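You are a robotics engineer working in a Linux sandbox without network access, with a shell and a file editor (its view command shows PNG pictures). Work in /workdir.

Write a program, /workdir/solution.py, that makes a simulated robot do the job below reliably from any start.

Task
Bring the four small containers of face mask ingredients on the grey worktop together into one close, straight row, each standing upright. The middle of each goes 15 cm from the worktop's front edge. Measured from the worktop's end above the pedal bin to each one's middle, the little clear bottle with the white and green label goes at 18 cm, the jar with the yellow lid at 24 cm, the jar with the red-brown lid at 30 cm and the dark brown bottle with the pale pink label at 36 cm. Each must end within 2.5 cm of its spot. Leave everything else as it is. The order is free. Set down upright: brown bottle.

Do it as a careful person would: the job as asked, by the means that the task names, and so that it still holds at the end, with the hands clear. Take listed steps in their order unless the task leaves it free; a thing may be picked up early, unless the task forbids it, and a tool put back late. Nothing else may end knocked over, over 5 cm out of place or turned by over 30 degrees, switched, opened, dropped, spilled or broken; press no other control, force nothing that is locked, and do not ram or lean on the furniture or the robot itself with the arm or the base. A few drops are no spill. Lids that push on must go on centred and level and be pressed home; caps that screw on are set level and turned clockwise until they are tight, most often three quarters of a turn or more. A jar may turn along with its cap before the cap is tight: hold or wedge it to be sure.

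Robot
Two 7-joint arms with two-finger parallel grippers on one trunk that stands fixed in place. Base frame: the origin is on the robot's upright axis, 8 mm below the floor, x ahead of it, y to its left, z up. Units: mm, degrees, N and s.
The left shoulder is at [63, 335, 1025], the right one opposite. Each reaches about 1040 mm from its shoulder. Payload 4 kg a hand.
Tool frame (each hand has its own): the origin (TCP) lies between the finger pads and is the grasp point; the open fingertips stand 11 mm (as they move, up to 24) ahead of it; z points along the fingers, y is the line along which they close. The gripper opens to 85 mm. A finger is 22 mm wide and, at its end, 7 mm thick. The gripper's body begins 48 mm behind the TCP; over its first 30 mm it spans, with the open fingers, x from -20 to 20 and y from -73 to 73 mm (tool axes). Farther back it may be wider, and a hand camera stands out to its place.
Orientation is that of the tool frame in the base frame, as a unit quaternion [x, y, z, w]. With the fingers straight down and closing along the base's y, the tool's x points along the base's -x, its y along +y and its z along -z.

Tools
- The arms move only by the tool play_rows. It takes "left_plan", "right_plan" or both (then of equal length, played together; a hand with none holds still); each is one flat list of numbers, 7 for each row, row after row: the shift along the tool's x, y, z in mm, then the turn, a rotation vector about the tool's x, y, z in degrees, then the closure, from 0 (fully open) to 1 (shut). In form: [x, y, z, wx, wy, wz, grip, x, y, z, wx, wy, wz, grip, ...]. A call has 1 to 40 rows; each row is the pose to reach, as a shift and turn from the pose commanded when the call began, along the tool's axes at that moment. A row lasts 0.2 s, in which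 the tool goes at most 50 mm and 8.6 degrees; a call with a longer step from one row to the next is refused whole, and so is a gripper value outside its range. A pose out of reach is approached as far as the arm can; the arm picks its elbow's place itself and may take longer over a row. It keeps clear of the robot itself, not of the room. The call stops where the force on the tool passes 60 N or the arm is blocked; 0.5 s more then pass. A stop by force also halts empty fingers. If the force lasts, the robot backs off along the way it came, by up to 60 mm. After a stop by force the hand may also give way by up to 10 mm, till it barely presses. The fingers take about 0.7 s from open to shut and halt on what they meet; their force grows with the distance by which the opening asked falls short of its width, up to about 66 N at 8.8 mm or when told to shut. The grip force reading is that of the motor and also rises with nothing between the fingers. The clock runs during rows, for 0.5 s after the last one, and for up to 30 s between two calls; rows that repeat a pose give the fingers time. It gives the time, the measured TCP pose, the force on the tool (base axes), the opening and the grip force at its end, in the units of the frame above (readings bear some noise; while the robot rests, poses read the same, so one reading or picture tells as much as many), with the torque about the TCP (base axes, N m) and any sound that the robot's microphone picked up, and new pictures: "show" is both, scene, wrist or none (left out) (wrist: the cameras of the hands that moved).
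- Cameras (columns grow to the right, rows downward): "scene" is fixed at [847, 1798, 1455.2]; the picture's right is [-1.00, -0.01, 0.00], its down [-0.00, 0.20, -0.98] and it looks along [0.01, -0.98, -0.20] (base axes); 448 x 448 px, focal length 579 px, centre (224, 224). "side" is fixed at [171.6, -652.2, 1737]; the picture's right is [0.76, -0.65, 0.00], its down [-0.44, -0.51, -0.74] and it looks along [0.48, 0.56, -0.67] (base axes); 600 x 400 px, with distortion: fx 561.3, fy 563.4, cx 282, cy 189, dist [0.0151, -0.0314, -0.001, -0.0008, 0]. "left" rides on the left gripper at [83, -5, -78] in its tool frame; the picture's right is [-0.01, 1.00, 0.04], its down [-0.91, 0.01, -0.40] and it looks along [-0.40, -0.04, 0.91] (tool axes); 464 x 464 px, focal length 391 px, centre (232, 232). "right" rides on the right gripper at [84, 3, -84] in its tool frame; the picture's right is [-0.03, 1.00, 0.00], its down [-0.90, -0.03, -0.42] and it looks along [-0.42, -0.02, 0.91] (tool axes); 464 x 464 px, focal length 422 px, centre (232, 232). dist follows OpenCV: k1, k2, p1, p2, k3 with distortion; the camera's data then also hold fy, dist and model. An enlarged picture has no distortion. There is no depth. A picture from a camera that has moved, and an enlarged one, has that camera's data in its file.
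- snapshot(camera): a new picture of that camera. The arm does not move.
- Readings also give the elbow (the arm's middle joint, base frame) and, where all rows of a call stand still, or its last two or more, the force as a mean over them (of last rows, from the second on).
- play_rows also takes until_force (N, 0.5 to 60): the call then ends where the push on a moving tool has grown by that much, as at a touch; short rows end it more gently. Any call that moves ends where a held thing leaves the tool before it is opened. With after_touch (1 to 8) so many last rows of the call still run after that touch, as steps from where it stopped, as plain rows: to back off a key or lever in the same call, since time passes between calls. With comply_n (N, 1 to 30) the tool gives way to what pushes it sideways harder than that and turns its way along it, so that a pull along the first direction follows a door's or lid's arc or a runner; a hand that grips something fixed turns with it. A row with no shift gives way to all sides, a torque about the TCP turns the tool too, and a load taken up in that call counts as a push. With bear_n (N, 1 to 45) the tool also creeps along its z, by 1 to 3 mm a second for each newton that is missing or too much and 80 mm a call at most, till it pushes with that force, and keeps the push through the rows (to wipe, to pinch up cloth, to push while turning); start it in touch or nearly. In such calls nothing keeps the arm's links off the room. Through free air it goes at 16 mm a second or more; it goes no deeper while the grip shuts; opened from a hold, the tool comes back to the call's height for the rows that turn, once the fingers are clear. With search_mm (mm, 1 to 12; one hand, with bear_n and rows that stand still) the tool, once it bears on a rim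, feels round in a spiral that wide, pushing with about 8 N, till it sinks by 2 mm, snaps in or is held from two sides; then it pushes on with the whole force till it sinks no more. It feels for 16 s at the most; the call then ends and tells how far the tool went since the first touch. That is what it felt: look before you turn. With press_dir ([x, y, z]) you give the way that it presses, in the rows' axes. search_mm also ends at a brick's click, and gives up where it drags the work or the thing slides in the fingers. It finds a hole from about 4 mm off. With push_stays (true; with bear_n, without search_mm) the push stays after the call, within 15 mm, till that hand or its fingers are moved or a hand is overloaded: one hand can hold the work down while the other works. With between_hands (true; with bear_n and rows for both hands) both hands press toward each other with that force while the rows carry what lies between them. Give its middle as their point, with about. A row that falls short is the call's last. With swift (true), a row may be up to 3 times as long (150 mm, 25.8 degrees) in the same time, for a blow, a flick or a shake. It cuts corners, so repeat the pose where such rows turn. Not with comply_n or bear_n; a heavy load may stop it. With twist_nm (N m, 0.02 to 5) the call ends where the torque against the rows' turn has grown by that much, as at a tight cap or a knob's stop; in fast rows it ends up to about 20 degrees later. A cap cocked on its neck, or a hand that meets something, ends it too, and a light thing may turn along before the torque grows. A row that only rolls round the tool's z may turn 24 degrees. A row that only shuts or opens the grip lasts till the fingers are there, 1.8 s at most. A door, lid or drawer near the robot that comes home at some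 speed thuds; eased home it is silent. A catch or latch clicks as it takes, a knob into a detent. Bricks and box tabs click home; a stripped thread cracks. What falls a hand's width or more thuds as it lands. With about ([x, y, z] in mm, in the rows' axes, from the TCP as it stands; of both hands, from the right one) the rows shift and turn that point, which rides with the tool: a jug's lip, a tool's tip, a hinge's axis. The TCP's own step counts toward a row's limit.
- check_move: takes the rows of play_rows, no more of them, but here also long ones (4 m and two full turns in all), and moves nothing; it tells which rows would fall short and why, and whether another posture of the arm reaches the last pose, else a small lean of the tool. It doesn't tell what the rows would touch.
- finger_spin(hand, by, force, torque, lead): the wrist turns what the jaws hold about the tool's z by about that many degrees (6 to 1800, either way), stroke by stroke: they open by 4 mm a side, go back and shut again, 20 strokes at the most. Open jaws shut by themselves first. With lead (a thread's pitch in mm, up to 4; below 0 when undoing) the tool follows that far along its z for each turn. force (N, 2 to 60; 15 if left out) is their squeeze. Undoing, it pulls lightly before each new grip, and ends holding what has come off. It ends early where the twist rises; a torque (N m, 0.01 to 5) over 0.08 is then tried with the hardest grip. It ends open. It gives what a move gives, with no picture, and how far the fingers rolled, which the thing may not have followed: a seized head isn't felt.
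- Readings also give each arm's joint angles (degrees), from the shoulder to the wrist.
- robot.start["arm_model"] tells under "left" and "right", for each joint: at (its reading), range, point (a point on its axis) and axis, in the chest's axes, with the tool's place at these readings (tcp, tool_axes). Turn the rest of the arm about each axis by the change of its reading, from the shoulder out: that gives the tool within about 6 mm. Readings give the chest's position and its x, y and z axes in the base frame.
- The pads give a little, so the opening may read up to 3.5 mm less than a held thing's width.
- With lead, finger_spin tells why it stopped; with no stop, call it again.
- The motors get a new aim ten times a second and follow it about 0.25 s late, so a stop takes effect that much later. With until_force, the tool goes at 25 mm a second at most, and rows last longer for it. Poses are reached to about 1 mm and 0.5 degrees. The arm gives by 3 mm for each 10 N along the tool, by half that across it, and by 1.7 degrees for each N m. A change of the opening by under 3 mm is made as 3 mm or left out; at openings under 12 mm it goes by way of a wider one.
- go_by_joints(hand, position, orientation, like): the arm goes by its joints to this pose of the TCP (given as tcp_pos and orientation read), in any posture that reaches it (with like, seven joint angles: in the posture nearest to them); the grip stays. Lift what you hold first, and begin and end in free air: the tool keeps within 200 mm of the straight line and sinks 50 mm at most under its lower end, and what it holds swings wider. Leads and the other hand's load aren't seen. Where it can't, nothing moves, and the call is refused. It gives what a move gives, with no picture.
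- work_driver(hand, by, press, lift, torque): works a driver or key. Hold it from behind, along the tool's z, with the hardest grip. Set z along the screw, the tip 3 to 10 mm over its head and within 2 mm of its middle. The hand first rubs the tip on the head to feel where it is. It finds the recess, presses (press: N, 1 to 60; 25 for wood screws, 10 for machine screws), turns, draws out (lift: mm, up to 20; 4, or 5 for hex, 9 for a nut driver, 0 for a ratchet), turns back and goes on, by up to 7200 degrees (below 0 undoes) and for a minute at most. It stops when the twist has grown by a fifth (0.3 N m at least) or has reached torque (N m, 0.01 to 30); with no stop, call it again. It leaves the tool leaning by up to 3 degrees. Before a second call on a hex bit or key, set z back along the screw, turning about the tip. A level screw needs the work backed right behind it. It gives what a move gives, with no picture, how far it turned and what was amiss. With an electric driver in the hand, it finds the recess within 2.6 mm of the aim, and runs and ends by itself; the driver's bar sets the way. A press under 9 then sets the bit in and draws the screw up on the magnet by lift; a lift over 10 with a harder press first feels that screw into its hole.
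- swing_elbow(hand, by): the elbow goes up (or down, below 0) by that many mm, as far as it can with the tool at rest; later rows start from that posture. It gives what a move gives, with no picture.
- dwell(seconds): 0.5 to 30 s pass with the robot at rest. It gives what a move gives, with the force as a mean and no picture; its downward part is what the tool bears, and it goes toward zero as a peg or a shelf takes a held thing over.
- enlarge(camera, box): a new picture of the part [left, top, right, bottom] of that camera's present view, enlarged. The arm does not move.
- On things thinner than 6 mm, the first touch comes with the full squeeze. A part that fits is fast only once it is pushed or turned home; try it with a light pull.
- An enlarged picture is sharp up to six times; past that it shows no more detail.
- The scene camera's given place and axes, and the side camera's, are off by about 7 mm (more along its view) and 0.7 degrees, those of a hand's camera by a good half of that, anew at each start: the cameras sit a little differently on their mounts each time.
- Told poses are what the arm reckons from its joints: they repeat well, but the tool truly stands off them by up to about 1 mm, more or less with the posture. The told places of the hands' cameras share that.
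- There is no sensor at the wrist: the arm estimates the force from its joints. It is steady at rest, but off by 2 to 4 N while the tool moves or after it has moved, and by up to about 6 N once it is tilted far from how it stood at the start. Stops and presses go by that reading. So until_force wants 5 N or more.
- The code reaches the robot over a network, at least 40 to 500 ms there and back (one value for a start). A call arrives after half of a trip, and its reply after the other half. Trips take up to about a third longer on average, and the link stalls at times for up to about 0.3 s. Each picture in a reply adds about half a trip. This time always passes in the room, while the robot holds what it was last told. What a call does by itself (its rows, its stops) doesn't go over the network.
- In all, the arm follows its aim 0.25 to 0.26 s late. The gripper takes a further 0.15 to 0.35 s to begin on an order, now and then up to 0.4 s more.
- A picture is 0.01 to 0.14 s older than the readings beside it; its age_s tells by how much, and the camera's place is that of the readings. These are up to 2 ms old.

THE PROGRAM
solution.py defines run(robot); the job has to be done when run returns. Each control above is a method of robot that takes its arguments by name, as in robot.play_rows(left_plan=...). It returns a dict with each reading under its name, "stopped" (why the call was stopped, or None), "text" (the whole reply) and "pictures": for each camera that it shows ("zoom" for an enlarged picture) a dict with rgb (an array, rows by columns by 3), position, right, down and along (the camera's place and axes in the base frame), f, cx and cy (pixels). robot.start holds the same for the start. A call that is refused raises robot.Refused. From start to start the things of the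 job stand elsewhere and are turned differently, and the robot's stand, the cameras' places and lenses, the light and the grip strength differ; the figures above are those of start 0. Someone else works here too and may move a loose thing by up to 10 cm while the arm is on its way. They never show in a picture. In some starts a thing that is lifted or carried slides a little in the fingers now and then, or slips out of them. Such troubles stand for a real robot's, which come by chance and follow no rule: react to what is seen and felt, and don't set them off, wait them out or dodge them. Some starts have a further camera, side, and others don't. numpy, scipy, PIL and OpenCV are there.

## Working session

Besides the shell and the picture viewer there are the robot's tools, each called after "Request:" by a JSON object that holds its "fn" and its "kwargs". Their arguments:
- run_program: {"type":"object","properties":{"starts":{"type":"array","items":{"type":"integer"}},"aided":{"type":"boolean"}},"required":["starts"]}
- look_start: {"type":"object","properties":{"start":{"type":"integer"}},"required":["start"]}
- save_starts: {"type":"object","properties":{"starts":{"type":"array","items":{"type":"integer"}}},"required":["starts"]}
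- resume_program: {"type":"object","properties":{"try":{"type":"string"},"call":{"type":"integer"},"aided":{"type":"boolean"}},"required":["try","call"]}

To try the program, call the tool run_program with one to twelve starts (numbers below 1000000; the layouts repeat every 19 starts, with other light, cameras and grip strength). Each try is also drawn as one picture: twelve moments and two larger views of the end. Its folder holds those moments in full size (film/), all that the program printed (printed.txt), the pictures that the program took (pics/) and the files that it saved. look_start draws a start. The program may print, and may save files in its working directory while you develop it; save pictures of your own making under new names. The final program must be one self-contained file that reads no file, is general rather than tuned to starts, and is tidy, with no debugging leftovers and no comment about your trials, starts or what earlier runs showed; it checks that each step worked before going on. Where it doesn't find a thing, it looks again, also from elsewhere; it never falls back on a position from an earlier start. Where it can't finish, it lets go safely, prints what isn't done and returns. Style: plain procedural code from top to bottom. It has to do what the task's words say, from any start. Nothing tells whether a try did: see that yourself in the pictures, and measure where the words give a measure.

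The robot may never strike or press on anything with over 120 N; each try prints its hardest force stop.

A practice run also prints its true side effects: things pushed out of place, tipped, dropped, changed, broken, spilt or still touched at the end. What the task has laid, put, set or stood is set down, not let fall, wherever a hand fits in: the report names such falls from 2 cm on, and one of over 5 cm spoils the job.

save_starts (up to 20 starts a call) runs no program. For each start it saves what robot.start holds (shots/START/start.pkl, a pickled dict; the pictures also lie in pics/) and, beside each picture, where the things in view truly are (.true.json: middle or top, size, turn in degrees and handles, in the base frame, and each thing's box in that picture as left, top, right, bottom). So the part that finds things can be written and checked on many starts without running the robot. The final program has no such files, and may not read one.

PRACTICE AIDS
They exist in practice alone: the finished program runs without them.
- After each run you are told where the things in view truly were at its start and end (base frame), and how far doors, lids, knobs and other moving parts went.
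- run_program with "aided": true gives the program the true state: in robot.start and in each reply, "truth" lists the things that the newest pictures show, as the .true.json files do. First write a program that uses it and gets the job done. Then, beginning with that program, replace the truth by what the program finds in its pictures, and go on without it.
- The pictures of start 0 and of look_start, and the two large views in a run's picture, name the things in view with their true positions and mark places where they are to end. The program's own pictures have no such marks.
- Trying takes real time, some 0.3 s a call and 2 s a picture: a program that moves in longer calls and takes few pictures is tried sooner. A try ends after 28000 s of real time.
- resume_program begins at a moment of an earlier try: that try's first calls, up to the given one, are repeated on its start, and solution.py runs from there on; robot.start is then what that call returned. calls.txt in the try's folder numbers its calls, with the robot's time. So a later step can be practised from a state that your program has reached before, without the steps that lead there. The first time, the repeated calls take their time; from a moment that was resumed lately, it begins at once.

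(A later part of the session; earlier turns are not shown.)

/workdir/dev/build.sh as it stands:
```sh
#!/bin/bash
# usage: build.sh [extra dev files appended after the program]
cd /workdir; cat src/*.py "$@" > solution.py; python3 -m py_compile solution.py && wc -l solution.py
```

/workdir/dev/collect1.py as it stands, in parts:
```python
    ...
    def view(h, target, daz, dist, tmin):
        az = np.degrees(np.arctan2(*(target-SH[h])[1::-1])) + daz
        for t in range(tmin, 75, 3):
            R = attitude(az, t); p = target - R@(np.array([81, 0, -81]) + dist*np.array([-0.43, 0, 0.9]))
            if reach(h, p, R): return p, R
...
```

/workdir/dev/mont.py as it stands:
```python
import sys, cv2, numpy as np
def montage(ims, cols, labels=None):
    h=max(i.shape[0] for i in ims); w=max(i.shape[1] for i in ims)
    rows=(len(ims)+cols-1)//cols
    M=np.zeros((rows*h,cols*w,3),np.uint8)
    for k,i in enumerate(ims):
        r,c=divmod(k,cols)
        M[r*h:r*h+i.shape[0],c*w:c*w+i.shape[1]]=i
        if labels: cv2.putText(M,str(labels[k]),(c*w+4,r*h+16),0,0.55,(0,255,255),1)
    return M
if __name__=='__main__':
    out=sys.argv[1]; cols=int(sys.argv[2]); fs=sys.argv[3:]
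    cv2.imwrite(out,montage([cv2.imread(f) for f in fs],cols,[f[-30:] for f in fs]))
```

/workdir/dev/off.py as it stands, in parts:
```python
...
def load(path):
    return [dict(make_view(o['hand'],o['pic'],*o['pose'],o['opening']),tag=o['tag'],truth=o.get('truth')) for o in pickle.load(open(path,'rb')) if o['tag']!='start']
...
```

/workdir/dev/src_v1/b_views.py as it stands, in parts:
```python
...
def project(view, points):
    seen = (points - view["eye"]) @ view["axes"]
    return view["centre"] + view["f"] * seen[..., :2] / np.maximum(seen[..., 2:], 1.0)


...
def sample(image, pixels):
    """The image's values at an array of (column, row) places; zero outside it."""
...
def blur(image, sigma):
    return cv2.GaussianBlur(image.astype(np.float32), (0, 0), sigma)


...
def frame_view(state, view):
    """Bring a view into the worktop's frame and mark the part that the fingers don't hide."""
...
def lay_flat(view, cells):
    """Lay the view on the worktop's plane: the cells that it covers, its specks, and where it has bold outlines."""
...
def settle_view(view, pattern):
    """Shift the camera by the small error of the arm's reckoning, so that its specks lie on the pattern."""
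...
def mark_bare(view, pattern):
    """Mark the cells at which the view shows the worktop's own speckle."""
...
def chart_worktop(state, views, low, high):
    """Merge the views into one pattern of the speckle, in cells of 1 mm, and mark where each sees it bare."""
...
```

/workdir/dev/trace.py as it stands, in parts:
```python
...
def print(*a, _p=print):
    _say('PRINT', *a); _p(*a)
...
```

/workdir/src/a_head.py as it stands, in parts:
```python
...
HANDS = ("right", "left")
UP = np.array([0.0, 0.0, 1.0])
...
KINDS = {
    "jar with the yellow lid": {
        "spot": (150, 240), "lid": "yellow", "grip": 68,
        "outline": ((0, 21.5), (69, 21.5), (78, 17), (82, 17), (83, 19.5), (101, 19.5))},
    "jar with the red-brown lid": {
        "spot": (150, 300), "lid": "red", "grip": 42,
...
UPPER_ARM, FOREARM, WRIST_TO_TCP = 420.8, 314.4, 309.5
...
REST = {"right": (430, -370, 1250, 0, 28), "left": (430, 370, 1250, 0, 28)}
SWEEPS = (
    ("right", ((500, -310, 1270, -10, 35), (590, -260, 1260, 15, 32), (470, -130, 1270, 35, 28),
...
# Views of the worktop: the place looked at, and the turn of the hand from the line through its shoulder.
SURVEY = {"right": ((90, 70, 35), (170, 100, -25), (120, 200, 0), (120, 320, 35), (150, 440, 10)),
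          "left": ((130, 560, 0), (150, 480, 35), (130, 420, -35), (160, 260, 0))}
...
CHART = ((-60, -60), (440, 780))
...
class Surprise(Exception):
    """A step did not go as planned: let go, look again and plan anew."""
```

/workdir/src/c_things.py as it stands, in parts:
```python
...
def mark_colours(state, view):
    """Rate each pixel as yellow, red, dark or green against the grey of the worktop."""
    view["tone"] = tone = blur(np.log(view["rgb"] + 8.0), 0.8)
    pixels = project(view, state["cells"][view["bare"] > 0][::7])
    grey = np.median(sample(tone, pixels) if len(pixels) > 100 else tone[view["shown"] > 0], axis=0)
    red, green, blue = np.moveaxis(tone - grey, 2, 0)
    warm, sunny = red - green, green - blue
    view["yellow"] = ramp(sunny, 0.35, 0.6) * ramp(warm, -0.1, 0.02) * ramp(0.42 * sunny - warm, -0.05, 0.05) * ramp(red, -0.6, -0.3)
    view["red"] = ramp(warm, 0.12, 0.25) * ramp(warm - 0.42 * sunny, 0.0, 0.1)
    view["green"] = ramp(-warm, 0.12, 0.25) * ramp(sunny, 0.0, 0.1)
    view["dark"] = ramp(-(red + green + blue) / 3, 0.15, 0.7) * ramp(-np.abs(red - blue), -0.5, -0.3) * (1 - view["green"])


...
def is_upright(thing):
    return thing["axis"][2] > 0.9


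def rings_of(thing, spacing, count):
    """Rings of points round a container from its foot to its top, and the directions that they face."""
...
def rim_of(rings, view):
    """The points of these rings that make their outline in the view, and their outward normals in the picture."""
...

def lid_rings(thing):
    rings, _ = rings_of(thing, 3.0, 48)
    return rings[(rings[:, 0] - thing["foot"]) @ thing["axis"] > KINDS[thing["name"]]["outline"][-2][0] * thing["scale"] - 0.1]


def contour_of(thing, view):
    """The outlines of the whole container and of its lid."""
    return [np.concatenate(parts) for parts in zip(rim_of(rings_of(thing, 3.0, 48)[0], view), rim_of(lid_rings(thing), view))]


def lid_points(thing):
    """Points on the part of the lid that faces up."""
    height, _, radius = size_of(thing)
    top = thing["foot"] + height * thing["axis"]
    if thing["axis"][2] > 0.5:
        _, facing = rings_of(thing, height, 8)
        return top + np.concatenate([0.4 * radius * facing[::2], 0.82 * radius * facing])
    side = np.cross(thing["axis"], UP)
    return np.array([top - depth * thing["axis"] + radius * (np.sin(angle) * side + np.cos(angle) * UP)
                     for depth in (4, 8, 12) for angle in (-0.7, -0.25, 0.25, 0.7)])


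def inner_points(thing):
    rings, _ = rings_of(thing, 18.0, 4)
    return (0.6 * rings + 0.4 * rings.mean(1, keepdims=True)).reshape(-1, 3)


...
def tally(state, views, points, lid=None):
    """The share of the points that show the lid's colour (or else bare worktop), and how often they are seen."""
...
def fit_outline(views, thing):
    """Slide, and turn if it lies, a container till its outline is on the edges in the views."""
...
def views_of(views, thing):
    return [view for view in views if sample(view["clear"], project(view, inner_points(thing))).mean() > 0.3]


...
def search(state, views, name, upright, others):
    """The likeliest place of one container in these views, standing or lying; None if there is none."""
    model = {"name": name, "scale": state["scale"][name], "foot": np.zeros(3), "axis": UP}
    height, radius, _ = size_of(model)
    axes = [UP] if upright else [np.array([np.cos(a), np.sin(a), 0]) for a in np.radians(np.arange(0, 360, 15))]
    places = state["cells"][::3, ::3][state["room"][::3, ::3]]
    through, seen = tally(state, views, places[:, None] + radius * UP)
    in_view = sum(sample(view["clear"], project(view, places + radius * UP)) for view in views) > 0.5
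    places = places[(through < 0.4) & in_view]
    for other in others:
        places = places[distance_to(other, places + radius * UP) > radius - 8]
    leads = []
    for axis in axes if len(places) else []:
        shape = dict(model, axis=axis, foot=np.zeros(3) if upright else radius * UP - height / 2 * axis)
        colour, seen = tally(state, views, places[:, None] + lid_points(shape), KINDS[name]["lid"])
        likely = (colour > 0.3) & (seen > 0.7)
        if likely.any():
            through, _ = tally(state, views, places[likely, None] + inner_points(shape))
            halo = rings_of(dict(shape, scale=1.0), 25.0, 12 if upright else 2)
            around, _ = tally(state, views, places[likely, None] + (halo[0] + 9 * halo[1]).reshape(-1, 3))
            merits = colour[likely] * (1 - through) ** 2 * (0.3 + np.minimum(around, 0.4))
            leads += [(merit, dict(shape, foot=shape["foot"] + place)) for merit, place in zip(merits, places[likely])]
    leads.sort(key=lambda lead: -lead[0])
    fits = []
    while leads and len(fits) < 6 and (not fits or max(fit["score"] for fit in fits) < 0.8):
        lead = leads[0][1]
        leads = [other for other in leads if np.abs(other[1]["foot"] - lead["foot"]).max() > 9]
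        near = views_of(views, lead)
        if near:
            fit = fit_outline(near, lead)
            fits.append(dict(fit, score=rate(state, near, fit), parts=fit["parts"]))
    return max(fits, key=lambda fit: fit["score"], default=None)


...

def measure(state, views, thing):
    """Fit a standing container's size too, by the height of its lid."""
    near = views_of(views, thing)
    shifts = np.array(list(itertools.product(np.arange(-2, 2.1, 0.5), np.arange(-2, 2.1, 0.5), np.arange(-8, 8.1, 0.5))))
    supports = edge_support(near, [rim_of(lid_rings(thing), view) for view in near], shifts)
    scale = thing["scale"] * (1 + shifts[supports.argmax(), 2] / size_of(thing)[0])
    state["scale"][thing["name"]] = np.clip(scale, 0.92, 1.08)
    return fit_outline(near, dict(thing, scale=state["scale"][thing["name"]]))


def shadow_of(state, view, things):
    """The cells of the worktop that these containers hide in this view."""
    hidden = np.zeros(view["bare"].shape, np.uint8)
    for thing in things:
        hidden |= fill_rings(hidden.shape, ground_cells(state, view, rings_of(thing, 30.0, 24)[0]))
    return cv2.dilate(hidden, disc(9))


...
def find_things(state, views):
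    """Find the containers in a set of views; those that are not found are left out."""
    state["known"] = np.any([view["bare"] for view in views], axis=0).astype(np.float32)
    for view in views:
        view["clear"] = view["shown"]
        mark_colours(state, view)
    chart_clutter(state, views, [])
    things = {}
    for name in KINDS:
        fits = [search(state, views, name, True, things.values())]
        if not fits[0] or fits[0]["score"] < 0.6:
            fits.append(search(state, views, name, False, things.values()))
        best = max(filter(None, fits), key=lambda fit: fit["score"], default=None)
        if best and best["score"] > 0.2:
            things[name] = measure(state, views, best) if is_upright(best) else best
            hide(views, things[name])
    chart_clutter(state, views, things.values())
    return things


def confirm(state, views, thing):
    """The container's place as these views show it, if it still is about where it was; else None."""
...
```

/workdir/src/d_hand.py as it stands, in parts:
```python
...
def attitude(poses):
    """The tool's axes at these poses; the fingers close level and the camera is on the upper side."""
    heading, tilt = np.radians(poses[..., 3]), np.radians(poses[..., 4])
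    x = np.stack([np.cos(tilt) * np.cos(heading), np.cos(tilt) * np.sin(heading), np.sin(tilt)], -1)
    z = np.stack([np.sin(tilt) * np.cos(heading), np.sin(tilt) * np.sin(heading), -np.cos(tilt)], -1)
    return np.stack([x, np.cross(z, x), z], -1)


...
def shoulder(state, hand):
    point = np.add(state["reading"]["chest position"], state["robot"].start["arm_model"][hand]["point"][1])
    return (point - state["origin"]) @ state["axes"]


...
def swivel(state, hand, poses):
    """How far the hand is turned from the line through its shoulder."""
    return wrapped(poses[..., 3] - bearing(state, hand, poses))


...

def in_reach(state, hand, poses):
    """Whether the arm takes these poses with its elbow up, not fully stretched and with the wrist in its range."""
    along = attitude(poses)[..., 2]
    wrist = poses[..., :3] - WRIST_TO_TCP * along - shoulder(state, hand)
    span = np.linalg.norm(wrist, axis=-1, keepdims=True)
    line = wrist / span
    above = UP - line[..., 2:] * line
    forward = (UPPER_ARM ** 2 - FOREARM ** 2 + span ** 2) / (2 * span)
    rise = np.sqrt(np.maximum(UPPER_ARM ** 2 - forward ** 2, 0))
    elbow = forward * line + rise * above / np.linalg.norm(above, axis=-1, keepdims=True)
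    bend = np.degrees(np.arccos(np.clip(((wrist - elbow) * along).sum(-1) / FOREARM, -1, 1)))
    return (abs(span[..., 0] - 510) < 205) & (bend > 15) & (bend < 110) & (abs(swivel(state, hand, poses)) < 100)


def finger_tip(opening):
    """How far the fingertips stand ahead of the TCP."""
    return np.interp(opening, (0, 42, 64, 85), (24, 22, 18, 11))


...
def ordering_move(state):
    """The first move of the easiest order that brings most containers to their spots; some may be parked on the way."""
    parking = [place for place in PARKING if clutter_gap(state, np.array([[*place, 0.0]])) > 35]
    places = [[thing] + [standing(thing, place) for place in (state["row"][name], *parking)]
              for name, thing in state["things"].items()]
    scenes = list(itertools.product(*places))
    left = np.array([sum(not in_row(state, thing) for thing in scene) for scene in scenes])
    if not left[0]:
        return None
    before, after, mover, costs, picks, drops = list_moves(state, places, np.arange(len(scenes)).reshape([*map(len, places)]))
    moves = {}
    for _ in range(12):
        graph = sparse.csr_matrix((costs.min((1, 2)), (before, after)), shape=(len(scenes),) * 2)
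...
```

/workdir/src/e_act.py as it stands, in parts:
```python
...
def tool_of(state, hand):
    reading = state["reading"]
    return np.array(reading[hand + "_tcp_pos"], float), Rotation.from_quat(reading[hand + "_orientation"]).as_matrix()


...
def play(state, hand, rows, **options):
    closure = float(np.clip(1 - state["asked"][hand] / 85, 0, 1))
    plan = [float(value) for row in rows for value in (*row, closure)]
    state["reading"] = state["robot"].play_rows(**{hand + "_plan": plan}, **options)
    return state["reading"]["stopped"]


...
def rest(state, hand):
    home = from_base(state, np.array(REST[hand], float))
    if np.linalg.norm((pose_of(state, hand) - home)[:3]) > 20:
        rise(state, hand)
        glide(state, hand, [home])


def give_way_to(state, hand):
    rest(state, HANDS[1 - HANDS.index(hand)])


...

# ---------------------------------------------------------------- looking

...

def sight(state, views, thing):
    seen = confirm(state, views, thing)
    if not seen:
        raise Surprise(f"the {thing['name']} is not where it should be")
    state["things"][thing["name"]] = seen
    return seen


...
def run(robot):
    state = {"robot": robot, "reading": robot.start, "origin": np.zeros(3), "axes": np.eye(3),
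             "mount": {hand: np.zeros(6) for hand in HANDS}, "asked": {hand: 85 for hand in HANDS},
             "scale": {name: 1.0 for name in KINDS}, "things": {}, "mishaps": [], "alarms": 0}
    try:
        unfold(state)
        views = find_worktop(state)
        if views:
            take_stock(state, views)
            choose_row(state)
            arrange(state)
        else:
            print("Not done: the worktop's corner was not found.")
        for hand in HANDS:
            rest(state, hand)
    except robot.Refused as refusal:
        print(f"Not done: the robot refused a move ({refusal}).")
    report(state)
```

View /workdir/dev/o.png

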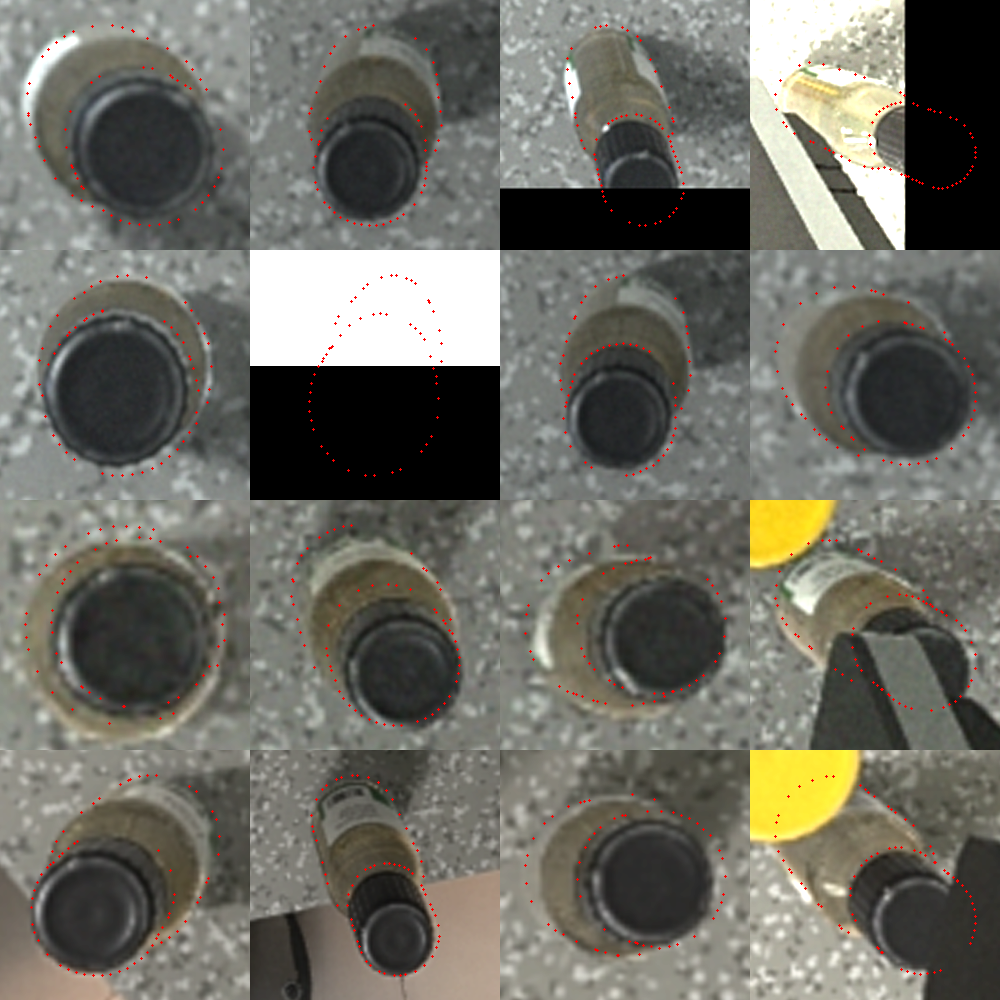

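```bash
cd /workdir && grep -n "209\.\|200\.5" runs/008_start12/calls.txt | cut -c1-150; cat > dev/res1.py <<'E'

def run(robot):
    hand='left'
    print(robot.start['left_joint angles'], robot.start['left_elbow'])
    orientation = Rotation.from_matrix(attitude(np.array(REST[hand], float))).as_quat()
    try:
        r=robot.go_by_joints(hand=hand, position=list(REST[hand][:3]), orientation=orientation.tolist(), like=[0, 10, 0, 70, 0, 70, 0])
        print(r['left_joint angles'], r['time_s'], r['stopped'])
    except robot.Refused as e: print('refused', e)
E
bash dev/build.sh dev/res1.py
cat > dev/cache.py <<'E'
# rebuilds, for recorded runs, the tours (as charted) and the single glances
exec(open('/workdir/dev/off.py').read())
TN=dict(zip(KINDS,('spice jar','turmeric jar','rose water bottle','oil dropper bottle')))
def tours(d):
    """yields state, tour views, glances after it"""
    V=load(d+'/views.pkl'); st=pickle.load(open(d+'/state.pkl','rb')); last=-1; ends=[]
    for l in open(d+'/trace.txt'):
        if l.startswith('  photo'): last=int(l.split()[1])
        if l.startswith('found') and last not in ends: ends.append(last)
    for e,nxt in zip(ends,ends[1:]+[len(V)+8]):
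        T=V[e-8:e+1]; st['scale']={k:1.0 for k in KINDS}; chart_worktop(st,T,*CHART)
        st['known']=np.any([v['bare'] for v in T],0).astype('f')
        G=V[e+1:nxt-8]
        for v in G:
            frame_view(st,v); lay_flat(v,st['cells']); settle_view(v,st['pattern']); lay_flat(v,st['cells']); mark_bare(v,st['pattern'])
        for v in T+G: mark_colours(st,v); v['clear']=v['shown']
        yield st,T,G
def truth_of(st,views):
    out={}
    for v in views:
        for t in v['truth']:
            for n in KINDS:
                if t['name']==TN[n] and t['tilt']<2 and abs(t['foot_top_z'][0]-st['origin'][2])<5:
                    out[n]=dict(name=n,scale=1.0,axis=UP,foot=((np.array(t['centre'])-st['origin'])@st['axes'])*(1,1,0))
    return out
E
cat > dev/fit_test.py <<'E'
exec(open('/workdir/dev/cache.py').read())
rng=np.random.default_rng(0)
span=np.arange(-7,7.1,1); sh=np.array([(x,y,0.) for x in span for y in span])
def maps(v,th):
    out=[]
    body=rim_of(rings_of(th,3.,48)[0],v); lid=rim_of(lid_rings(th),v)
    mm=v['f']/np.linalg.norm(body[0].mean(0)-v['eye'])
    pts,nor=[np.concatenate(p) for p in zip(body,lid)]
    px=project(v,pts+sh[:,None]); r=nor*max(1.3,.9*mm); d=sample(v['tone'],px+r)-sample(v['tone'],px-r)
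    w=sample(v['clear'],px+2*r)*sample(v['clear'],px-2*r)
    for k in (0,2,4):
        s=np.linalg.norm(d+k*(d-d.mean(-1,keepdims=True)),axis=-1); out.append(((s/(s+.4)*w).mean(-1),w.mean(-1)))
    px=project(v,lid[0]+sh[:,None]); c=v[KINDS[th['name']]['lid']]; r=lid[1]*mm
    w=sample(v['clear'],px+3*r)*sample(v['clear'],px-3*r)
    out.append(((sum(sample(c,px-k*r)-sample(c,px+k*r) for k in (1,2.5))/2*w).mean(-1),w.mean(-1)))
    return np.array(out)
R=[]
for d in sys.argv[1:]:
    for st,T,G in tours(d):
        for W in [T]+[[g] for g in G]:
            for n,th in truth_of(st,W).items():
                near=views_of(W,th)
                if near:
                    m=sum(maps(v,th) for v in near); R.append((d,n,len(W),m[:,0]/(m[:,1]+.05)))
pickle.dump(R,open('dev/fit.pkl','wb'))
E
time python3 dev/fit_test.py runs/008* runs/007_start{2,3,5,7,9}
cat > dev/fit2.py <<'E'
import pickle,numpy as np
np.set_printoptions(precision=2,suppress=True,linewidth=200)
R=pickle.load(open('dev/fit.pkl','rb')); span=np.arange(-7,7.1,1); sh=np.array([(x,y) for x in span for y in span])
bias={d:np.mean([sh[m[0].argmax()] for e,n,k,m in R if e==d and k>1 and 'clear' not in n],0) for d in {r[0] for r in R}}
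for w in ([1,0,0,0],[0,1,0,0],[0,0,1,0],[0,0,0,1],[1,0,0,.5],[0,1,0,.3],[0,1,0,.6],[0,0,1,.5]):
    print(w)
    for multi in (1,0):
        o=[]
        for name in sorted({r[1] for r in R}):
            e=np.array([np.linalg.norm(sh[(np.array(w)@m).argmax()]-bias[d]) for d,n,k,m in R if n==name and (k>1)==multi])
            o.append('%s %s'%(name[-13:-4],np.quantile(e,(.5,.9,.98,1))))
        print('   ',*o)
E
python3 dev/fit2.py
```

```text
77:77 200.5 s play_rows
79:79 209.4 s play_rows
1189 solution.py
[1, 0, 0, 0]
    brown bo [0.35 0.73 0.98 1.05] clear bo [0.68 1.29 1.36 1.37] red-brown [0.35 0.73 1.09 1.2 ] he yellow [0.35 0.75 0.9  0.95]
    brown bo [1.05 2.24 3.85 6.43] clear bo [1.05 2.4  5.18 7.09] red-brown [0.75 1.5  3.75 6.67] he yellow [0.75 1.37 2.83 5.17]
[0, 1, 0, 0]
    brown bo [0.35 0.73 0.98 1.05] clear bo [0.68 1.29 1.36 1.37] red-brown [0.35 0.73 1.09 1.2 ] he yellow [0.35 0.75 0.9  0.95]
    brown bo [1.05 2.21 3.52 5.61] clear bo [1.   2.4  5.18 7.09] red-brown [0.75 1.67 6.25 6.87] he yellow [0.75 1.41 2.86 5.17]
[0, 0, 1, 0]
    brown bo [0.35 0.73 0.98 1.05] clear bo [0.68 1.29 1.36 1.37] red-brown [0.35 0.73 1.09 1.2 ] he yellow [0.67 0.91 1.03 1.05]
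    brown bo [1.   2.11 2.76 5.61] clear bo [1.   2.13 2.91 4.53] red-brown [0.95 1.67 4.34 6.87] he yellow [0.75 1.41 3.09 5.17]
[0, 0, 0, 1]
    brown bo [0.67 1.61 4.83 5.82] clear bo [1.05 1.94 2.   2.  ] red-brown [0.35 0.73 1.09 1.2 ] he yellow [0.67 1.04 1.17 1.2 ]
    brown bo [ 1.37  6.87  9.08 10.31] clear bo [1.05 2.24 5.51 8.12] red-brown [ 0.95  1.72  7.57 10.14] he yellow [ 1.    1.49  2.68 10.14]
[1, 0, 0, 0.5]
    brown bo [0.35 0.73 0.98 1.05] clear bo [0.75 1.37 1.4  1.41] red-brown [0.35 0.73 1.09 1.2 ] he yellow [0.67 0.91 1.03 1.05]
    brown bo [1.05 2.03 3.85 6.43] clear bo [1.   2.08 2.91 4.53] red-brown [0.75 1.6  3.97 8.41] he yellow [0.75 1.34 2.56 5.17]
[0, 1, 0, 0.3]
    brown bo [0.35 0.73 0.98 1.05] clear bo [0.68 1.29 1.36 1.37] red-brown [0.35 0.73 1.09 1.2 ] he yellow [0.47 0.91 1.03 1.05]
    brown bo [1.   2.03 3.52 5.61] clear bo [0.87 2.02 2.91 4.53] red-brown [0.75 1.6  6.36 8.41] he yellow [0.75 1.34 2.57 5.17]
[0, 1, 0, 0.6]
    brown bo [0.35 0.73 0.98 1.05] clear bo [0.75 1.37 1.4  1.41] red-brown [0.35 0.73 1.09 1.2 ] he yellow [0.67 0.91 1.03 1.05]
    brown bo [1.05 2.21 4.52 9.67] clear bo [0.75 2.03 2.91 4.53] red-brown [0.84 1.6  6.36 8.41] he yellow [0.75 1.41 2.57 5.17]
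[0, 0, 1, 0.5]
    brown bo [0.35 0.73 0.98 1.05] clear bo [0.75 1.29 1.36 1.37] red-brown [0.35 0.73 1.09 1.2 ] he yellow [0.67 0.91 1.03 1.05]
    brown bo [1.   2.03 3.52 9.67] clear bo [0.75 2.03 2.91 4.53] red-brown [0.94 1.67 6.54 8.41] he yellow [0.94 1.41 2.57 5.17]
real	0m38.234s
user	0m40.710s
sys	0m1.549s
```

Request:
{"fn": "resume_program", "kwargs": {"try": "008_start12", "call": 79}}

```text
start 12: the program ran to its end; ended at 224 s after 1 calls; force stops 0; side effects: none; picture: runs/009_start12/film.png
truly, at the start (base frame, mm): oil dropper bottle middle [597.0, -152.0, 944.0], turned -42.0 degrees; right sink unit worktop top [964.0, -16.0, 904.0], turned -132.0 degrees; spice jar middle [881.0, 60.0, 954.0], turned -112.0 degrees; turmeric jar middle [854.0, 154.0, 941.0], turned -42.0 degrees; rose water bottle middle [661.0, -202.0, 956.0], turned -140.0 degrees; lid middle [597.0, -152.0, 979.0], turned -42.0 degrees
truly, at the end (base frame, mm): oil dropper bottle middle [597.0, -152.0, 944.0], turned -42.0 degrees; right sink unit worktop top [964.0, -16.0, 904.0], turned -132.0 degrees; spice jar middle [582.0, -62.0, 954.0], turned -97.0 degrees; turmeric jar middle [767.0, 2.0, 941.0], turned 19.0 degrees; rose water bottle middle [804.0, 49.0, 956.0], turned -94.0 degrees; lid middle [597.0, -152.0, 979.0], turned -42.0 degrees; lid middle [582.0, -62.0, 999.0], turned -97.0 degrees
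[38.3, -14.3, 32.3, 85.5, -169.9, -78.6, 175.3] [-15.0, 398.1, 1432.9]
[-16.3, -10.3, -4.0, 84.7, -6.8, 78.0, 12.0] 223.5 None
```

```bash
cd /workdir && cat > dev/t.py <<'E'
exec(open('/workdir/dev/cache.py').read())
np.set_printoptions(precision=2)
_r=rate
def rate(st,v,t):
    s=_r(st,v,t)
    if 'clear' in t['name']: print('  ',t['foot'],t['axis'],len(v),'%.2f'%s,np.array(t['parts']))
    return s
for k,(st,T,G) in enumerate(tours('runs/008_start12')):
    print(k); F=find_things(st,T)
    if k==1:
        th=truth_of(st,T)['clear bottle']
        for v in T: v['clear']=v['shown']
        for v in T: print(v['hand'],v['eye'],tally(st,[v],lid_points(th),'dark'),tally(st,[v],inner_points(th)))
        print(st['room'][69+60,126+60])
E
python3 dev/t.py
```

```text
0
   [10.  2.  0.] [0. 0. 1.] 1 0.25 [1.   0.   0.36 0.69]
   [125.   70.5   0. ] [0. 0. 1.] 3 0.48 [0.93 0.   0.42 0.95]
   [281.5  21.5   0. ] [0. 0. 1.] 1 0.00 [0.63 0.   0.24 0.67]
   [284.  30.   0.] [0. 0. 1.] 1 0.00 [0.45 0.   0.23 0.67]
   [321.5  95.    0. ] [0. 0. 1.] 1 0.11 [0.36 0.   0.38 0.7 ]
   [259.5  11.    0. ] [0. 0. 1.] 1 0.00 [0.12 0.   0.22 0.7 ]
   [295.77  65.28  16.  ] [ 0.1  -0.99  0.  ] 1 0.04 [1.   0.   0.27 0.5 ]
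   [272.18  62.28  16.  ] [ 0.39 -0.92  0.  ] 1 0.00 [1.   1.   0.28 0.67]
   [43.06 -7.35 16.  ] [-0.94  0.34  0.  ] 1 0.00 [0.96 0.   0.24 0.71]
   [ 32.73 -16.68  16.  ] [-0.57  0.82  0.  ] 1 0.02 [0.68 0.   0.26 0.77]
   [316.51  70.81  16.  ] [-0.36 -0.93  0.  ] 1 0.00 [0.9  0.   0.25 0.5 ]
   [272.65  71.06  16.  ] [ 0.34 -0.94  0.  ] 1 0.04 [0.94 0.   0.27 0.7 ]
1
   [14.   6.5  0. ] [0. 0. 1.] 1 0.24 [1.   0.   0.35 0.72]
   [126.  69.   0.] [0. 0. 1.] 3 0.50 [0.91 0.   0.43 0.95]
   [281.5  22.    0. ] [0. 0. 1.] 1 0.00 [0.49 0.   0.24 0.69]
   [309.5 121.    0. ] [0. 0. 1.] 1 0.03 [0.22 0.   0.32 0.63]
   [310.  118.5   0. ] [0. 0. 1.] 1 0.04 [0.21 0.   0.39 0.53]
   [304.5 245.    0. ] [0. 0. 1.] 1 0.00 [0.37 0.5  0.4  0.4 ]
   [298.91  78.98  16.  ] [-0.03 -1.    0.  ] 1 0.00 [0.64 0.   0.24 0.55]
   [43.9  -6.75 16.  ] [-0.9   0.44  0.  ] 1 0.00 [0.94 0.   0.23 0.74]
   [319.69  74.79  16.  ] [-0.33 -0.95  0.  ] 1 0.01 [0.72 0.   0.26 0.5 ]
   [ 36.37 -15.84  16.  ] [-0.6  0.8  0. ] 1 0.00 [0.65 0.   0.24 0.8 ]
   [272.49  70.81  16.  ] [ 0.36 -0.93  0.  ] 1 0.00 [0.88 1.   0.27 0.77]
   [41.64 -6.64 16.  ] [-0.71  0.71  0.  ] 1 0.00 [0.64 1.   0.27 0.79]
right [ 90.21  94.55 344.48] (np.float32(0.918978), np.float32(1.0)) (np.float32(0.0), np.float32(0.0))
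right [193.73 110.63 342.87] (np.float32(0.8890141), np.float32(1.0)) (np.float32(0.0), np.float32(0.25644532))
right [132.4  220.42 343.78] (np.float32(0.91991), np.float32(0.5)) (np.float32(0.0), np.float32(0.51484376))
right [136.55 274.27 343.02] (np.float32(0.0), np.float32(0.0)) (np.float32(0.0), np.float32(0.0))
right [139.98 357.37 334.58] (np.float32(0.0), np.float32(0.0)) (np.float32(0.0), np.float32(0.0))
left [ 65.87 521.3  349.74] (np.float32(0.0), np.float32(0.0)) (np.float32(0.0), np.float32(0.0))
left [ 81.48 464.72 347.84] (np.float32(0.0), np.float32(0.0)) (np.float32(0.0), np.float32(0.0))
left [ 66.01 446.88 349.59] (np.float32(0.0), np.float32(0.0)) (np.float32(0.0), np.float32(0.0))
left [112.45 327.86 355.6 ] (np.float32(0.0), np.float32(0.0)) (np.float32(0.0), np.float32(0.0))
True
2
   [10.   1.5  0. ] [0. 0. 1.] 1 0.21 [1.   0.   0.34 0.69]
   [126.  69.   0.] [0. 0. 1.] 3 0.52 [0.91 0.   0.43 0.95]
   [278.5  23.    0. ] [0. 0. 1.] 1 0.00 [0.55 0.   0.23 0.7 ]
   [298.  247.5   0. ] [0. 0. 1.] 1 0.00 [0.3  0.53 0.39 0.29]
   [122.  69.   0.] [0. 0. 1.] 3 0.10 [0.79 0.   0.29 0.92]
   [281.5 226.    0. ] [0. 0. 1.] 3 0.00 [0.19 0.47 0.35 0.65]
   [285.36  77.61  16.  ] [ 0.14 -0.99  0.  ] 1 0.00 [0.75 0.   0.23 0.74]
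   [ 37.57 -16.75  16.  ] [-0.87  0.5   0.  ] 1 0.00 [0.95 0.   0.24 0.68]
   [275.52  75.62  16.  ] [ 0.26 -0.97  0.  ] 1 0.03 [0.8  0.   0.26 0.76]
   [315.51  68.31  16.  ] [-0.36 -0.93  0.  ] 1 0.01 [0.94 0.   0.26 0.5 ]
   [ 29.65 -20.08  16.  ] [-0.56  0.83  0.  ] 1 0.00 [0.74 0.   0.25 0.77]
   [217.52  15.09  16.  ] [1.   0.03 0.  ] 1 0.00 [0.03 0.95 0.27 0.81]
```

```bash
cd /workdir && python3 - <<'E'
p='src/c_things.py'; s=open(p).read()
s=s.replace('''    """Rate each pixel as yellow, red, dark or green against the grey of the worktop."""
    view["tone"] = tone = blur(np.log(view["rgb"] + 8.0), 0.8)
''','''    """Rate each pixel as yellow, red, dark or green against the grey of the worktop, and stress hue over its speckle."""
    tone = blur(np.log(view["rgb"] + 8.0), 0.8)
    view["tone"] = tone + 4 * blur(tone - tone.mean(2, keepdims=True), 0.8)
''')
open(p,'w').write(s)
E
cat > dev/find_test.py <<'E'
exec(open('/workdir/dev/cache.py').read())
np.set_printoptions(precision=2)
_r=rate; LOG=[]
def rate(st,v,t):
    s=_r(st,v,t); LOG.append(dict(t,score=s,nv=len(v))); return s
for d in sys.argv[2:]:
  for k,(st,T,G) in enumerate(tours(d)):
    st['scale']={n:float(sys.argv[1]) for n in KINDS}
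    LOG.clear(); F=find_things(st,T); tr=truth_of(st,T); o=[]
    for n in KINDS:
        L=[l for l in LOG if l['name']==n]; bad=[l for l in L if np.linalg.norm(l['foot']-tr[n]['foot'])>12 or not is_upright(l)]
        b=max(bad,key=lambda l:l['score'],default=None); f=F.get(n)
        o.append(('e%.1f s%.2f %.2f(%.2f)'%(np.linalg.norm(f['foot']-tr[n]['foot']),f['scale'],f['score'],f['parts'][2]) if f else 'MISSING')+(' bad %.2f(%.2f)%d'%(b['score'],b['parts'][2],b['nv']) if b and b['score']>.08 else ''))
    print(d[5:],k,' | '.join(o))
E
python3 dev/find_test.py 1.0 runs/008* runs/007_start{2,3,5,7,9} & python3 dev/find_test.py 1.06 runs/008* > /tmp/a.txt; wait; echo; cat /tmp/a.txt
```

```text
008_start1 0 e2.5 s0.99 1.00(0.78) | e1.9 s0.99 1.00(0.73) | e2.2 s1.00 1.00(0.63) | e3.1 s1.01 0.85(0.55)
008_start10 0 e0.6 s1.00 1.00(0.72) | e0.1 s0.99 1.00(0.67) | e0.1 s0.99 1.00(0.61) | e0.1 s0.97 0.71(0.50)
008_start11 0 e0.5 s1.00 1.00(0.70) | e1.5 s1.00 1.00(0.64) | e1.0 s1.00 1.00(0.63) | e1.0 s0.99 0.79(0.53) bad 0.09(0.30)1
008_start12 0 e1.0 s1.00 1.00(0.72) | e1.5 s1.00 1.00(0.70) | e0.4 s0.99 0.99(0.60) | e1.7 s1.06 0.63(0.47) bad 0.29(0.38)1
008_start12 1 e0.6 s1.01 1.00(0.72) | e0.4 s0.99 1.00(0.69) | e0.7 s1.00 1.00(0.63) | e0.4 s1.02 0.66(0.48) bad 0.28(0.37)1
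008_start12 2 e0.6 s1.01 1.00(0.72) | e0.4 s0.99 1.00(0.69) | e0.7 s1.00 1.00(0.63) | e0.4 s1.01 0.67(0.49) bad 0.24(0.35)1
008_start6 0 e0.8 s0.98 1.00(0.70) | e0.9 s1.01 1.00(0.63) | e0.9 s1.00 1.00(0.62) | e0.6 s1.01 0.89(0.56)
008_start8 0 e0.9 s1.00 1.00(0.72) | e0.9 s0.99 1.00(0.69) | e2.0 s1.00 0.94(0.58) | e1.9 s1.01 0.60(0.46) bad 0.17(0.33)1
007_start2 0 e0.4 s1.01 1.00(0.72) | e0.2 s0.99 1.00(0.74) | e0.7 s1.01 0.97(0.59) | e0.8 s1.00 0.88(0.56)
007_start3 0 e0.9 s1.01 1.00(0.71) | e1.2 s0.99 1.00(0.69) | e0.9 s0.99 1.00(0.65) | e0.1 s1.01 0.75(0.51)
007_start5 0 e0.5 s1.00 1.00(0.74) | e0.9 s1.00 1.00(0.73) | e0.8 s1.00 1.00(0.61) | e0.1 s1.00 0.67(0.49)
007_start7 0 e0.9 s1.00 1.00(0.73) | e1.1 s0.98 1.00(0.68) | e1.6 s1.01 0.96(0.59) | e1.4 s0.99 0.68(0.49)
007_start9 0 e0.7 s1.00 1.00(0.73) | e0.6 s0.99 1.00(0.71) | e0.7 s1.00 1.00(0.61) | e0.3 s1.01 0.65(0.48) bad 0.19(0.38)1

008_start1 0 e2.5 s0.98 0.90(0.57) | e2.0 s0.95 0.89(0.56) | e1.8 s0.98 0.50(0.42) bad 0.15(0.34)1 | e3.7 s1.04 0.52(0.46) bad 0.17(0.36)1
008_start10 0 e0.6 s0.98 0.74(0.51) | e0.6 s1.00 0.64(0.47) | e0.6 s0.98 0.49(0.42) bad 0.16(0.34)1 | e0.5 s1.04 0.40(0.39) bad 0.16(0.33)1
008_start11 0 e0.5 s0.98 0.55(0.46) | e1.5 s0.99 0.65(0.48) | e1.0 s1.00 0.52(0.43) | e1.0 s0.99 0.42(0.40) bad 0.13(0.31)1
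008_start12 0 e1.0 s0.98 0.77(0.52) | e1.0 s1.02 0.80(0.53) | e0.4 s0.98 0.44(0.40) bad 0.17(0.32)2 | e1.7 s1.05 0.40(0.39) bad 0.26(0.36)1
008_start12 1 e0.6 s0.98 0.84(0.54) | e0.1 s1.01 0.82(0.54) | e0.7 s1.01 0.56(0.45) | e0.8 s1.02 0.37(0.39) bad 0.31(0.38)1
008_start12 2 e0.6 s0.98 0.80(0.53) | e0.1 s1.01 0.81(0.53) | e0.7 s1.01 0.54(0.44) | e0.8 s1.05 0.37(0.39) bad 0.25(0.35)1
008_start6 0 e0.8 s0.98 0.72(0.50) | e2.4 s0.99 0.72(0.50) | e1.0 s0.98 0.50(0.43) bad 0.09(0.29)1 | e5.2 s1.08 0.56(0.45)
008_start8 0 e0.9 s0.98 0.71(0.50) | e0.5 s0.97 0.76(0.52) | e2.0 s0.98 0.48(0.42) bad 0.12(0.31)1 | e4.1 s1.08 0.33(0.37) bad 0.16(0.32)1
```

```bash
cd /workdir && python3 - <<'E'
p='src/c_things.py'; s=open(p).read()
s=s.replace(s[s.index('def measure'):s.index('def shadow_of')],'''def measure(views, thing):
    """Fit a standing container's size too."""
    near = views_of(views, thing)
    fits = [fit_outline(near, dict(thing, scale=scale)) for scale in np.arange(0.94, 1.07, 0.02)]
    return max(fits, key=lambda fit: fit["edges"] - 0.4 * abs(fit["scale"] - 1))


''')
s=s.replace("measure(state, views, best)","measure(views, best)").replace('"scale": state["scale"][name]','"scale": 1.0').replace("rings_of(dict(shape, scale=1.0), 25.0","rings_of(shape, 25.0")
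s=s.replace('''            fits.append(dict(fit, score=rate(state, near, fit), parts=fit["parts"]))''','''            fit["score"] = rate(state, near, fit) * (1 if len(near) > 1 else 0.6)
            fits.append(fit)''')
s=s.replace(s[s.index('def lid_rings'):s.index('def lid_points')],'''def contour_of(thing, view):
    """The outlines of the whole container and of its lid."""
    rings, _ = rings_of(thing, 3.0, 48)
    in_lid = (rings[:, 0] - thing["foot"]) @ thing["axis"] > KINDS[thing["name"]]["outline"][-2][0] * thing["scale"] - 0.1
    return [np.concatenate(parts) for parts in zip(rim_of(rings, view), rim_of(rings[in_lid], view))]


''')
open(p,'w').write(s)

p='src/a_head.py'; s=open(p).read()
s=s.replace('''"right": ((90, 70, 35), (170, 100, -25), (120, 200, 0),''','''"right": ((90, 70, 35), (60, 10, 0), (170, 80, -25), (120, 200, 0),''')
s=s.replace('SWEEPS = (','POSTURE = [0, 10, 0, 70, 0, 70, 0]\nSWEEPS = (')
open(p,'w').write(s)

p='src/d_hand.py'; s=open(p).read()
s=s.replace(s[s.index('def in_reach'):s.index('def finger_tip')],'''def in_reach(state, hand, poses):
    """Whether the arm takes these poses with its elbow about up, not fully stretched and with the wrist well bent."""
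    along = attitude(poses)[..., 2]
    wrist = poses[..., :3] - WRIST_TO_TCP * along - shoulder(state, hand)
    span = np.linalg.norm(wrist, axis=-1, keepdims=True)
    line = wrist / span
    aside = np.cross(line, UP) / np.linalg.norm(line[..., :2], axis=-1, keepdims=True)
    forward = (UPPER_ARM ** 2 - FOREARM ** 2 + span ** 2) / (2 * span)
    rise = np.sqrt(np.maximum(UPPER_ARM ** 2 - forward ** 2, 0))
    elbows = np.array([forward * line + rise * (np.cos(swing) * np.cross(aside, line) + np.sin(swing) * aside)
                       for swing in (0, -0.3, 0.3)])
    bends = np.degrees(np.arccos(np.clip(((wrist - elbows) * along).sum(-1) / FOREARM, -1, 1)))
    return (abs(span[..., 0] - 510) < 205) & (bends.min(0) > 15) & (bends[0] < 110) & (abs(swivel(state, hand, poses)) < 100)


''')
open(p,'w').write(s)

p='src/e_act.py'; s=open(p).read()
s=s.replace('''             "scale": {name: 1.0 for name in KINDS}, "things"''','''             "things"''')
s=s.replace(s[s.index('def give_way_to'):s.index('# ---------------------------------------------------------------- looking')],'''def take_posture(state, hand):
    """Go by the joints to the rest pose, with the elbow up and the wrist in the middle of its range."""
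    orientation = Rotation.from_matrix(attitude(np.array(REST[hand], float))).as_quat().tolist()
    state["reading"] = state["robot"].go_by_joints(hand=hand, position=list(REST[hand][:3]), orientation=orientation, like=POSTURE)


def get_ready(state, hand):
    """Take the other hand out of the way, and untwist this arm if its elbow or wrist has swung round."""
    rest(state, HANDS[1 - HANDS.index(hand)])
    joints = state["reading"][hand + "_joint angles"]
    if joints[5] < 0 or np.abs(joints[:5:2]).max() > 125:
        rest(state, hand)
        take_posture(state, hand)


def unfold(state):
    """Lift both hands and turn them so that their cameras look down from the far side."""
    for hand in HANDS:
        tcp, tool = tool_of(state, hand)
        if tcp[2] < 1165:
            play(state, hand, [np.r_[part * (1170 - tcp[2]) * UP @ tool, 0, 0, 0] for part in np.linspace(0.125, 1, 8)])
        take_posture(state, hand)


''')
s=s.replace("give_way_to(","get_ready(")
s=s.replace('''def sight(state, views, thing):
    seen = confirm(state, views, thing)
    if not seen:
        raise Surprise(f"the {thing['name']} is not where it should be")
''','''def sight(state, views, thing):
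    """Make sure that the container is where it is thought to be, and correct its place by these views."""
    seen = confirm(state, views, thing)
    if not seen:
        raise Surprise(f"the {thing['name']} is not where it should be")
    seen["foot"] = (thing["foot"] + len(views) * seen["foot"]) / (1 + len(views))
''')
open(p,'w').write(s)
E
python3 dev/find_test.py 1.0 runs/008* > /tmp/a.txt & python3 dev/plan_test.py runs/007_start{1,6,8,9} runs/006_start4; wait; cat /tmp/a.txt; cat runs/00[678]*/trace.txt | grep " J " | python3 -c "
import sys,re,numpy as np
J=np.array([[float(x) for x in re.search(r'J \[(.*?)\]',l).group(1).split()] for l in sys.stdin])
J=J[J[:,5]>0]; print(J.min(0),J.max(0), np.sort(J[:,5])[:40])"
```

```text
runs/007_start1
   spic l tilt 35 lift 30 gaps [60. 78. 90.] [177, 334, -30] [150, 240, -37] 4.9s
   turm l tilt 35 lift 30 gaps [31. 15. 18.] [109, 470, -23] [150, 300, -75] 4.4s
   rose l tilt 45 lift 30 gaps [21. 12. 22.] [224, 121, -22] [66, 150, -68] [78, 360, -82] [138, 360, -82] [150, 360, -82] 4.5s
   oil  r tilt 35 lift 30 gaps [92. 17. 20.] [121, 71, 8] [150, 180, 82] 4.1s
runs/007_start6
   turm r tilt 35 lift 30 gaps [91. 24. 23.] [21, 470, 45] [140, 300, 22] 8.1s
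   rose l tilt 55 lift 30 gaps [20.  9.  9.] [145, 134, -15] [145, 45, -30] [138, 45, -60] [66, 270, -75] [66, 360, -60] [140, 360, -60] 5.1s
   oil  l tilt 35 lift 30 gaps [99. 25. 21.] [30, 70, -53] [140, 180, -22] 4.5s
   spic l tilt 35 lift 30 gaps [18.  7.  3.] [204, 528, -52] [138, 480, -52] [66, 360, -52] [66, 345, -52] [66, 240, -52] [140, 240, -60] 4.2s !!
runs/007_start8
   turm l tilt 35 lift 30 gaps [46. 33. 84.] [61, 445, 30] [150, 300, 15] 4.5s
   rose r tilt 35 lift 30 gaps [25. 13. 18.] [174, 60, 53] [210, 300, 38] [186, 360, 83] [150, 360, 90] 4.6s
   spic l tilt 35 lift 30 gaps [28. 14. 55.] [129, 486, 30] [66, 360, 15] [55, 290, 15] 4.2s
   spic r tilt 35 lift 30 gaps [25. 15. 24.] [55, 290, 75] [126, 240, 82] [150, 240, 82] 3.6s
   oil  r tilt 30 lift 30 gaps [99. 18. 21.] [71, 45, 68] [150, 180, 82] 3.4s
runs/007_start9
   spic l tilt 35 lift 30 gaps [29. 30. 29.] [156, 302, 15] [55, 130, 8] 4.8s
   rose r tilt 30 lift 30 gaps [13. 13. 20.] [136, 80, 68] [144, 105, 37] [144, 360, 52] 4.7s
   turm r tilt 40 lift 30 gaps [18. 11. 13.] [62, 430, 52] [62, 420, 52] [66, 300, 68] [126, 300, 68] [144, 300, 68] 4.4s
   spic l tilt 45 lift 30 gaps [36. 12. 13.] [55, 130, -22] [126, 225, -7] [144, 240, 67] 4.1s
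   oil  r tilt 25 lift 30 gaps [82. 11. 12.] [73, 31, 68] [144, 180, 60] 3.9s
runs/006_start4
   oil  l tilt 35 lift 30 gaps [55. 50. 70.] [126, 70, -38] [150, 180, -30] 3.9s
   spic l tilt 35 lift 30 gaps [44. 19. 20.] [221, 386, -7] [150, 240, -68] 3.9s
   turm l tilt 35 lift 30 gaps [96. 15. 18.] [117, 470, -8] [150, 300, -75] 4.1s
   rose l tilt 50 lift 30 gaps [22. 14. 22.] [240, 111, -7] [114, 111, -52] [66, 180, -52] [78, 360, -82] [138, 360, -82] [150, 360, -82] 4.1s
008_start1 0 e2.5 s1.00 1.00(0.78) | e1.9 s1.00 1.00(0.73) | e2.2 s1.00 1.00(0.63) | e3.1 s0.98 0.85(0.55)
008_start10 0 e0.6 s1.00 1.00(0.72) | e0.6 s1.00 1.00(0.67) | e0.1 s1.00 1.00(0.61) | e0.1 s0.96 0.71(0.50)
008_start11 0 e0.5 s1.00 1.00(0.70) | e1.5 s1.00 1.00(0.64) | e1.0 s1.00 1.00(0.63) | e1.0 s0.98 0.79(0.53) bad 0.09(0.30)1
008_start12 0 e1.0 s1.00 1.00(0.72) | e1.5 s1.00 1.00(0.70) | e0.4 s1.00 0.99(0.60) | e0.9 s0.98 0.63(0.47) bad 0.29(0.38)1
008_start12 1 e0.6 s1.00 1.00(0.72) | e0.4 s0.98 1.00(0.69) | e0.7 s1.00 1.00(0.63) | e0.4 s0.98 0.66(0.48) bad 0.28(0.37)1
008_start12 2 e0.6 s1.00 1.00(0.72) | e0.4 s0.98 1.00(0.69) | e0.7 s1.00 1.00(0.62) | e0.4 s0.98 0.67(0.49) bad 0.24(0.35)1
008_start6 0 e0.8 s0.98 1.00(0.70) | e0.9 s1.00 1.00(0.63) | e0.9 s1.00 1.00(0.62) | e1.5 s0.98 0.89(0.56)
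008_start8 0 e0.9 s1.00 1.00(0.72) | e0.9 s1.00 1.00(0.69) | e2.0 s1.00 0.94(0.58) | e2.2 s0.96 0.60(0.46) bad 0.17(0.33)1
[-119.  -34. -132.   23. -128.    9. -161.] [ 93.  73.  67. 132. 143. 100. 164.] [ 9.  9.  9. 10. 10. 11. 11. 11. 11. 12. 12. 12. 13. 13. 13. 13. 14. 14.
 15. 15. 15. 15. 15. 15. 15. 15. 15. 16. 16. 16. 16. 16. 16. 16. 16. 17.
 17. 17. 18. 18.]
```

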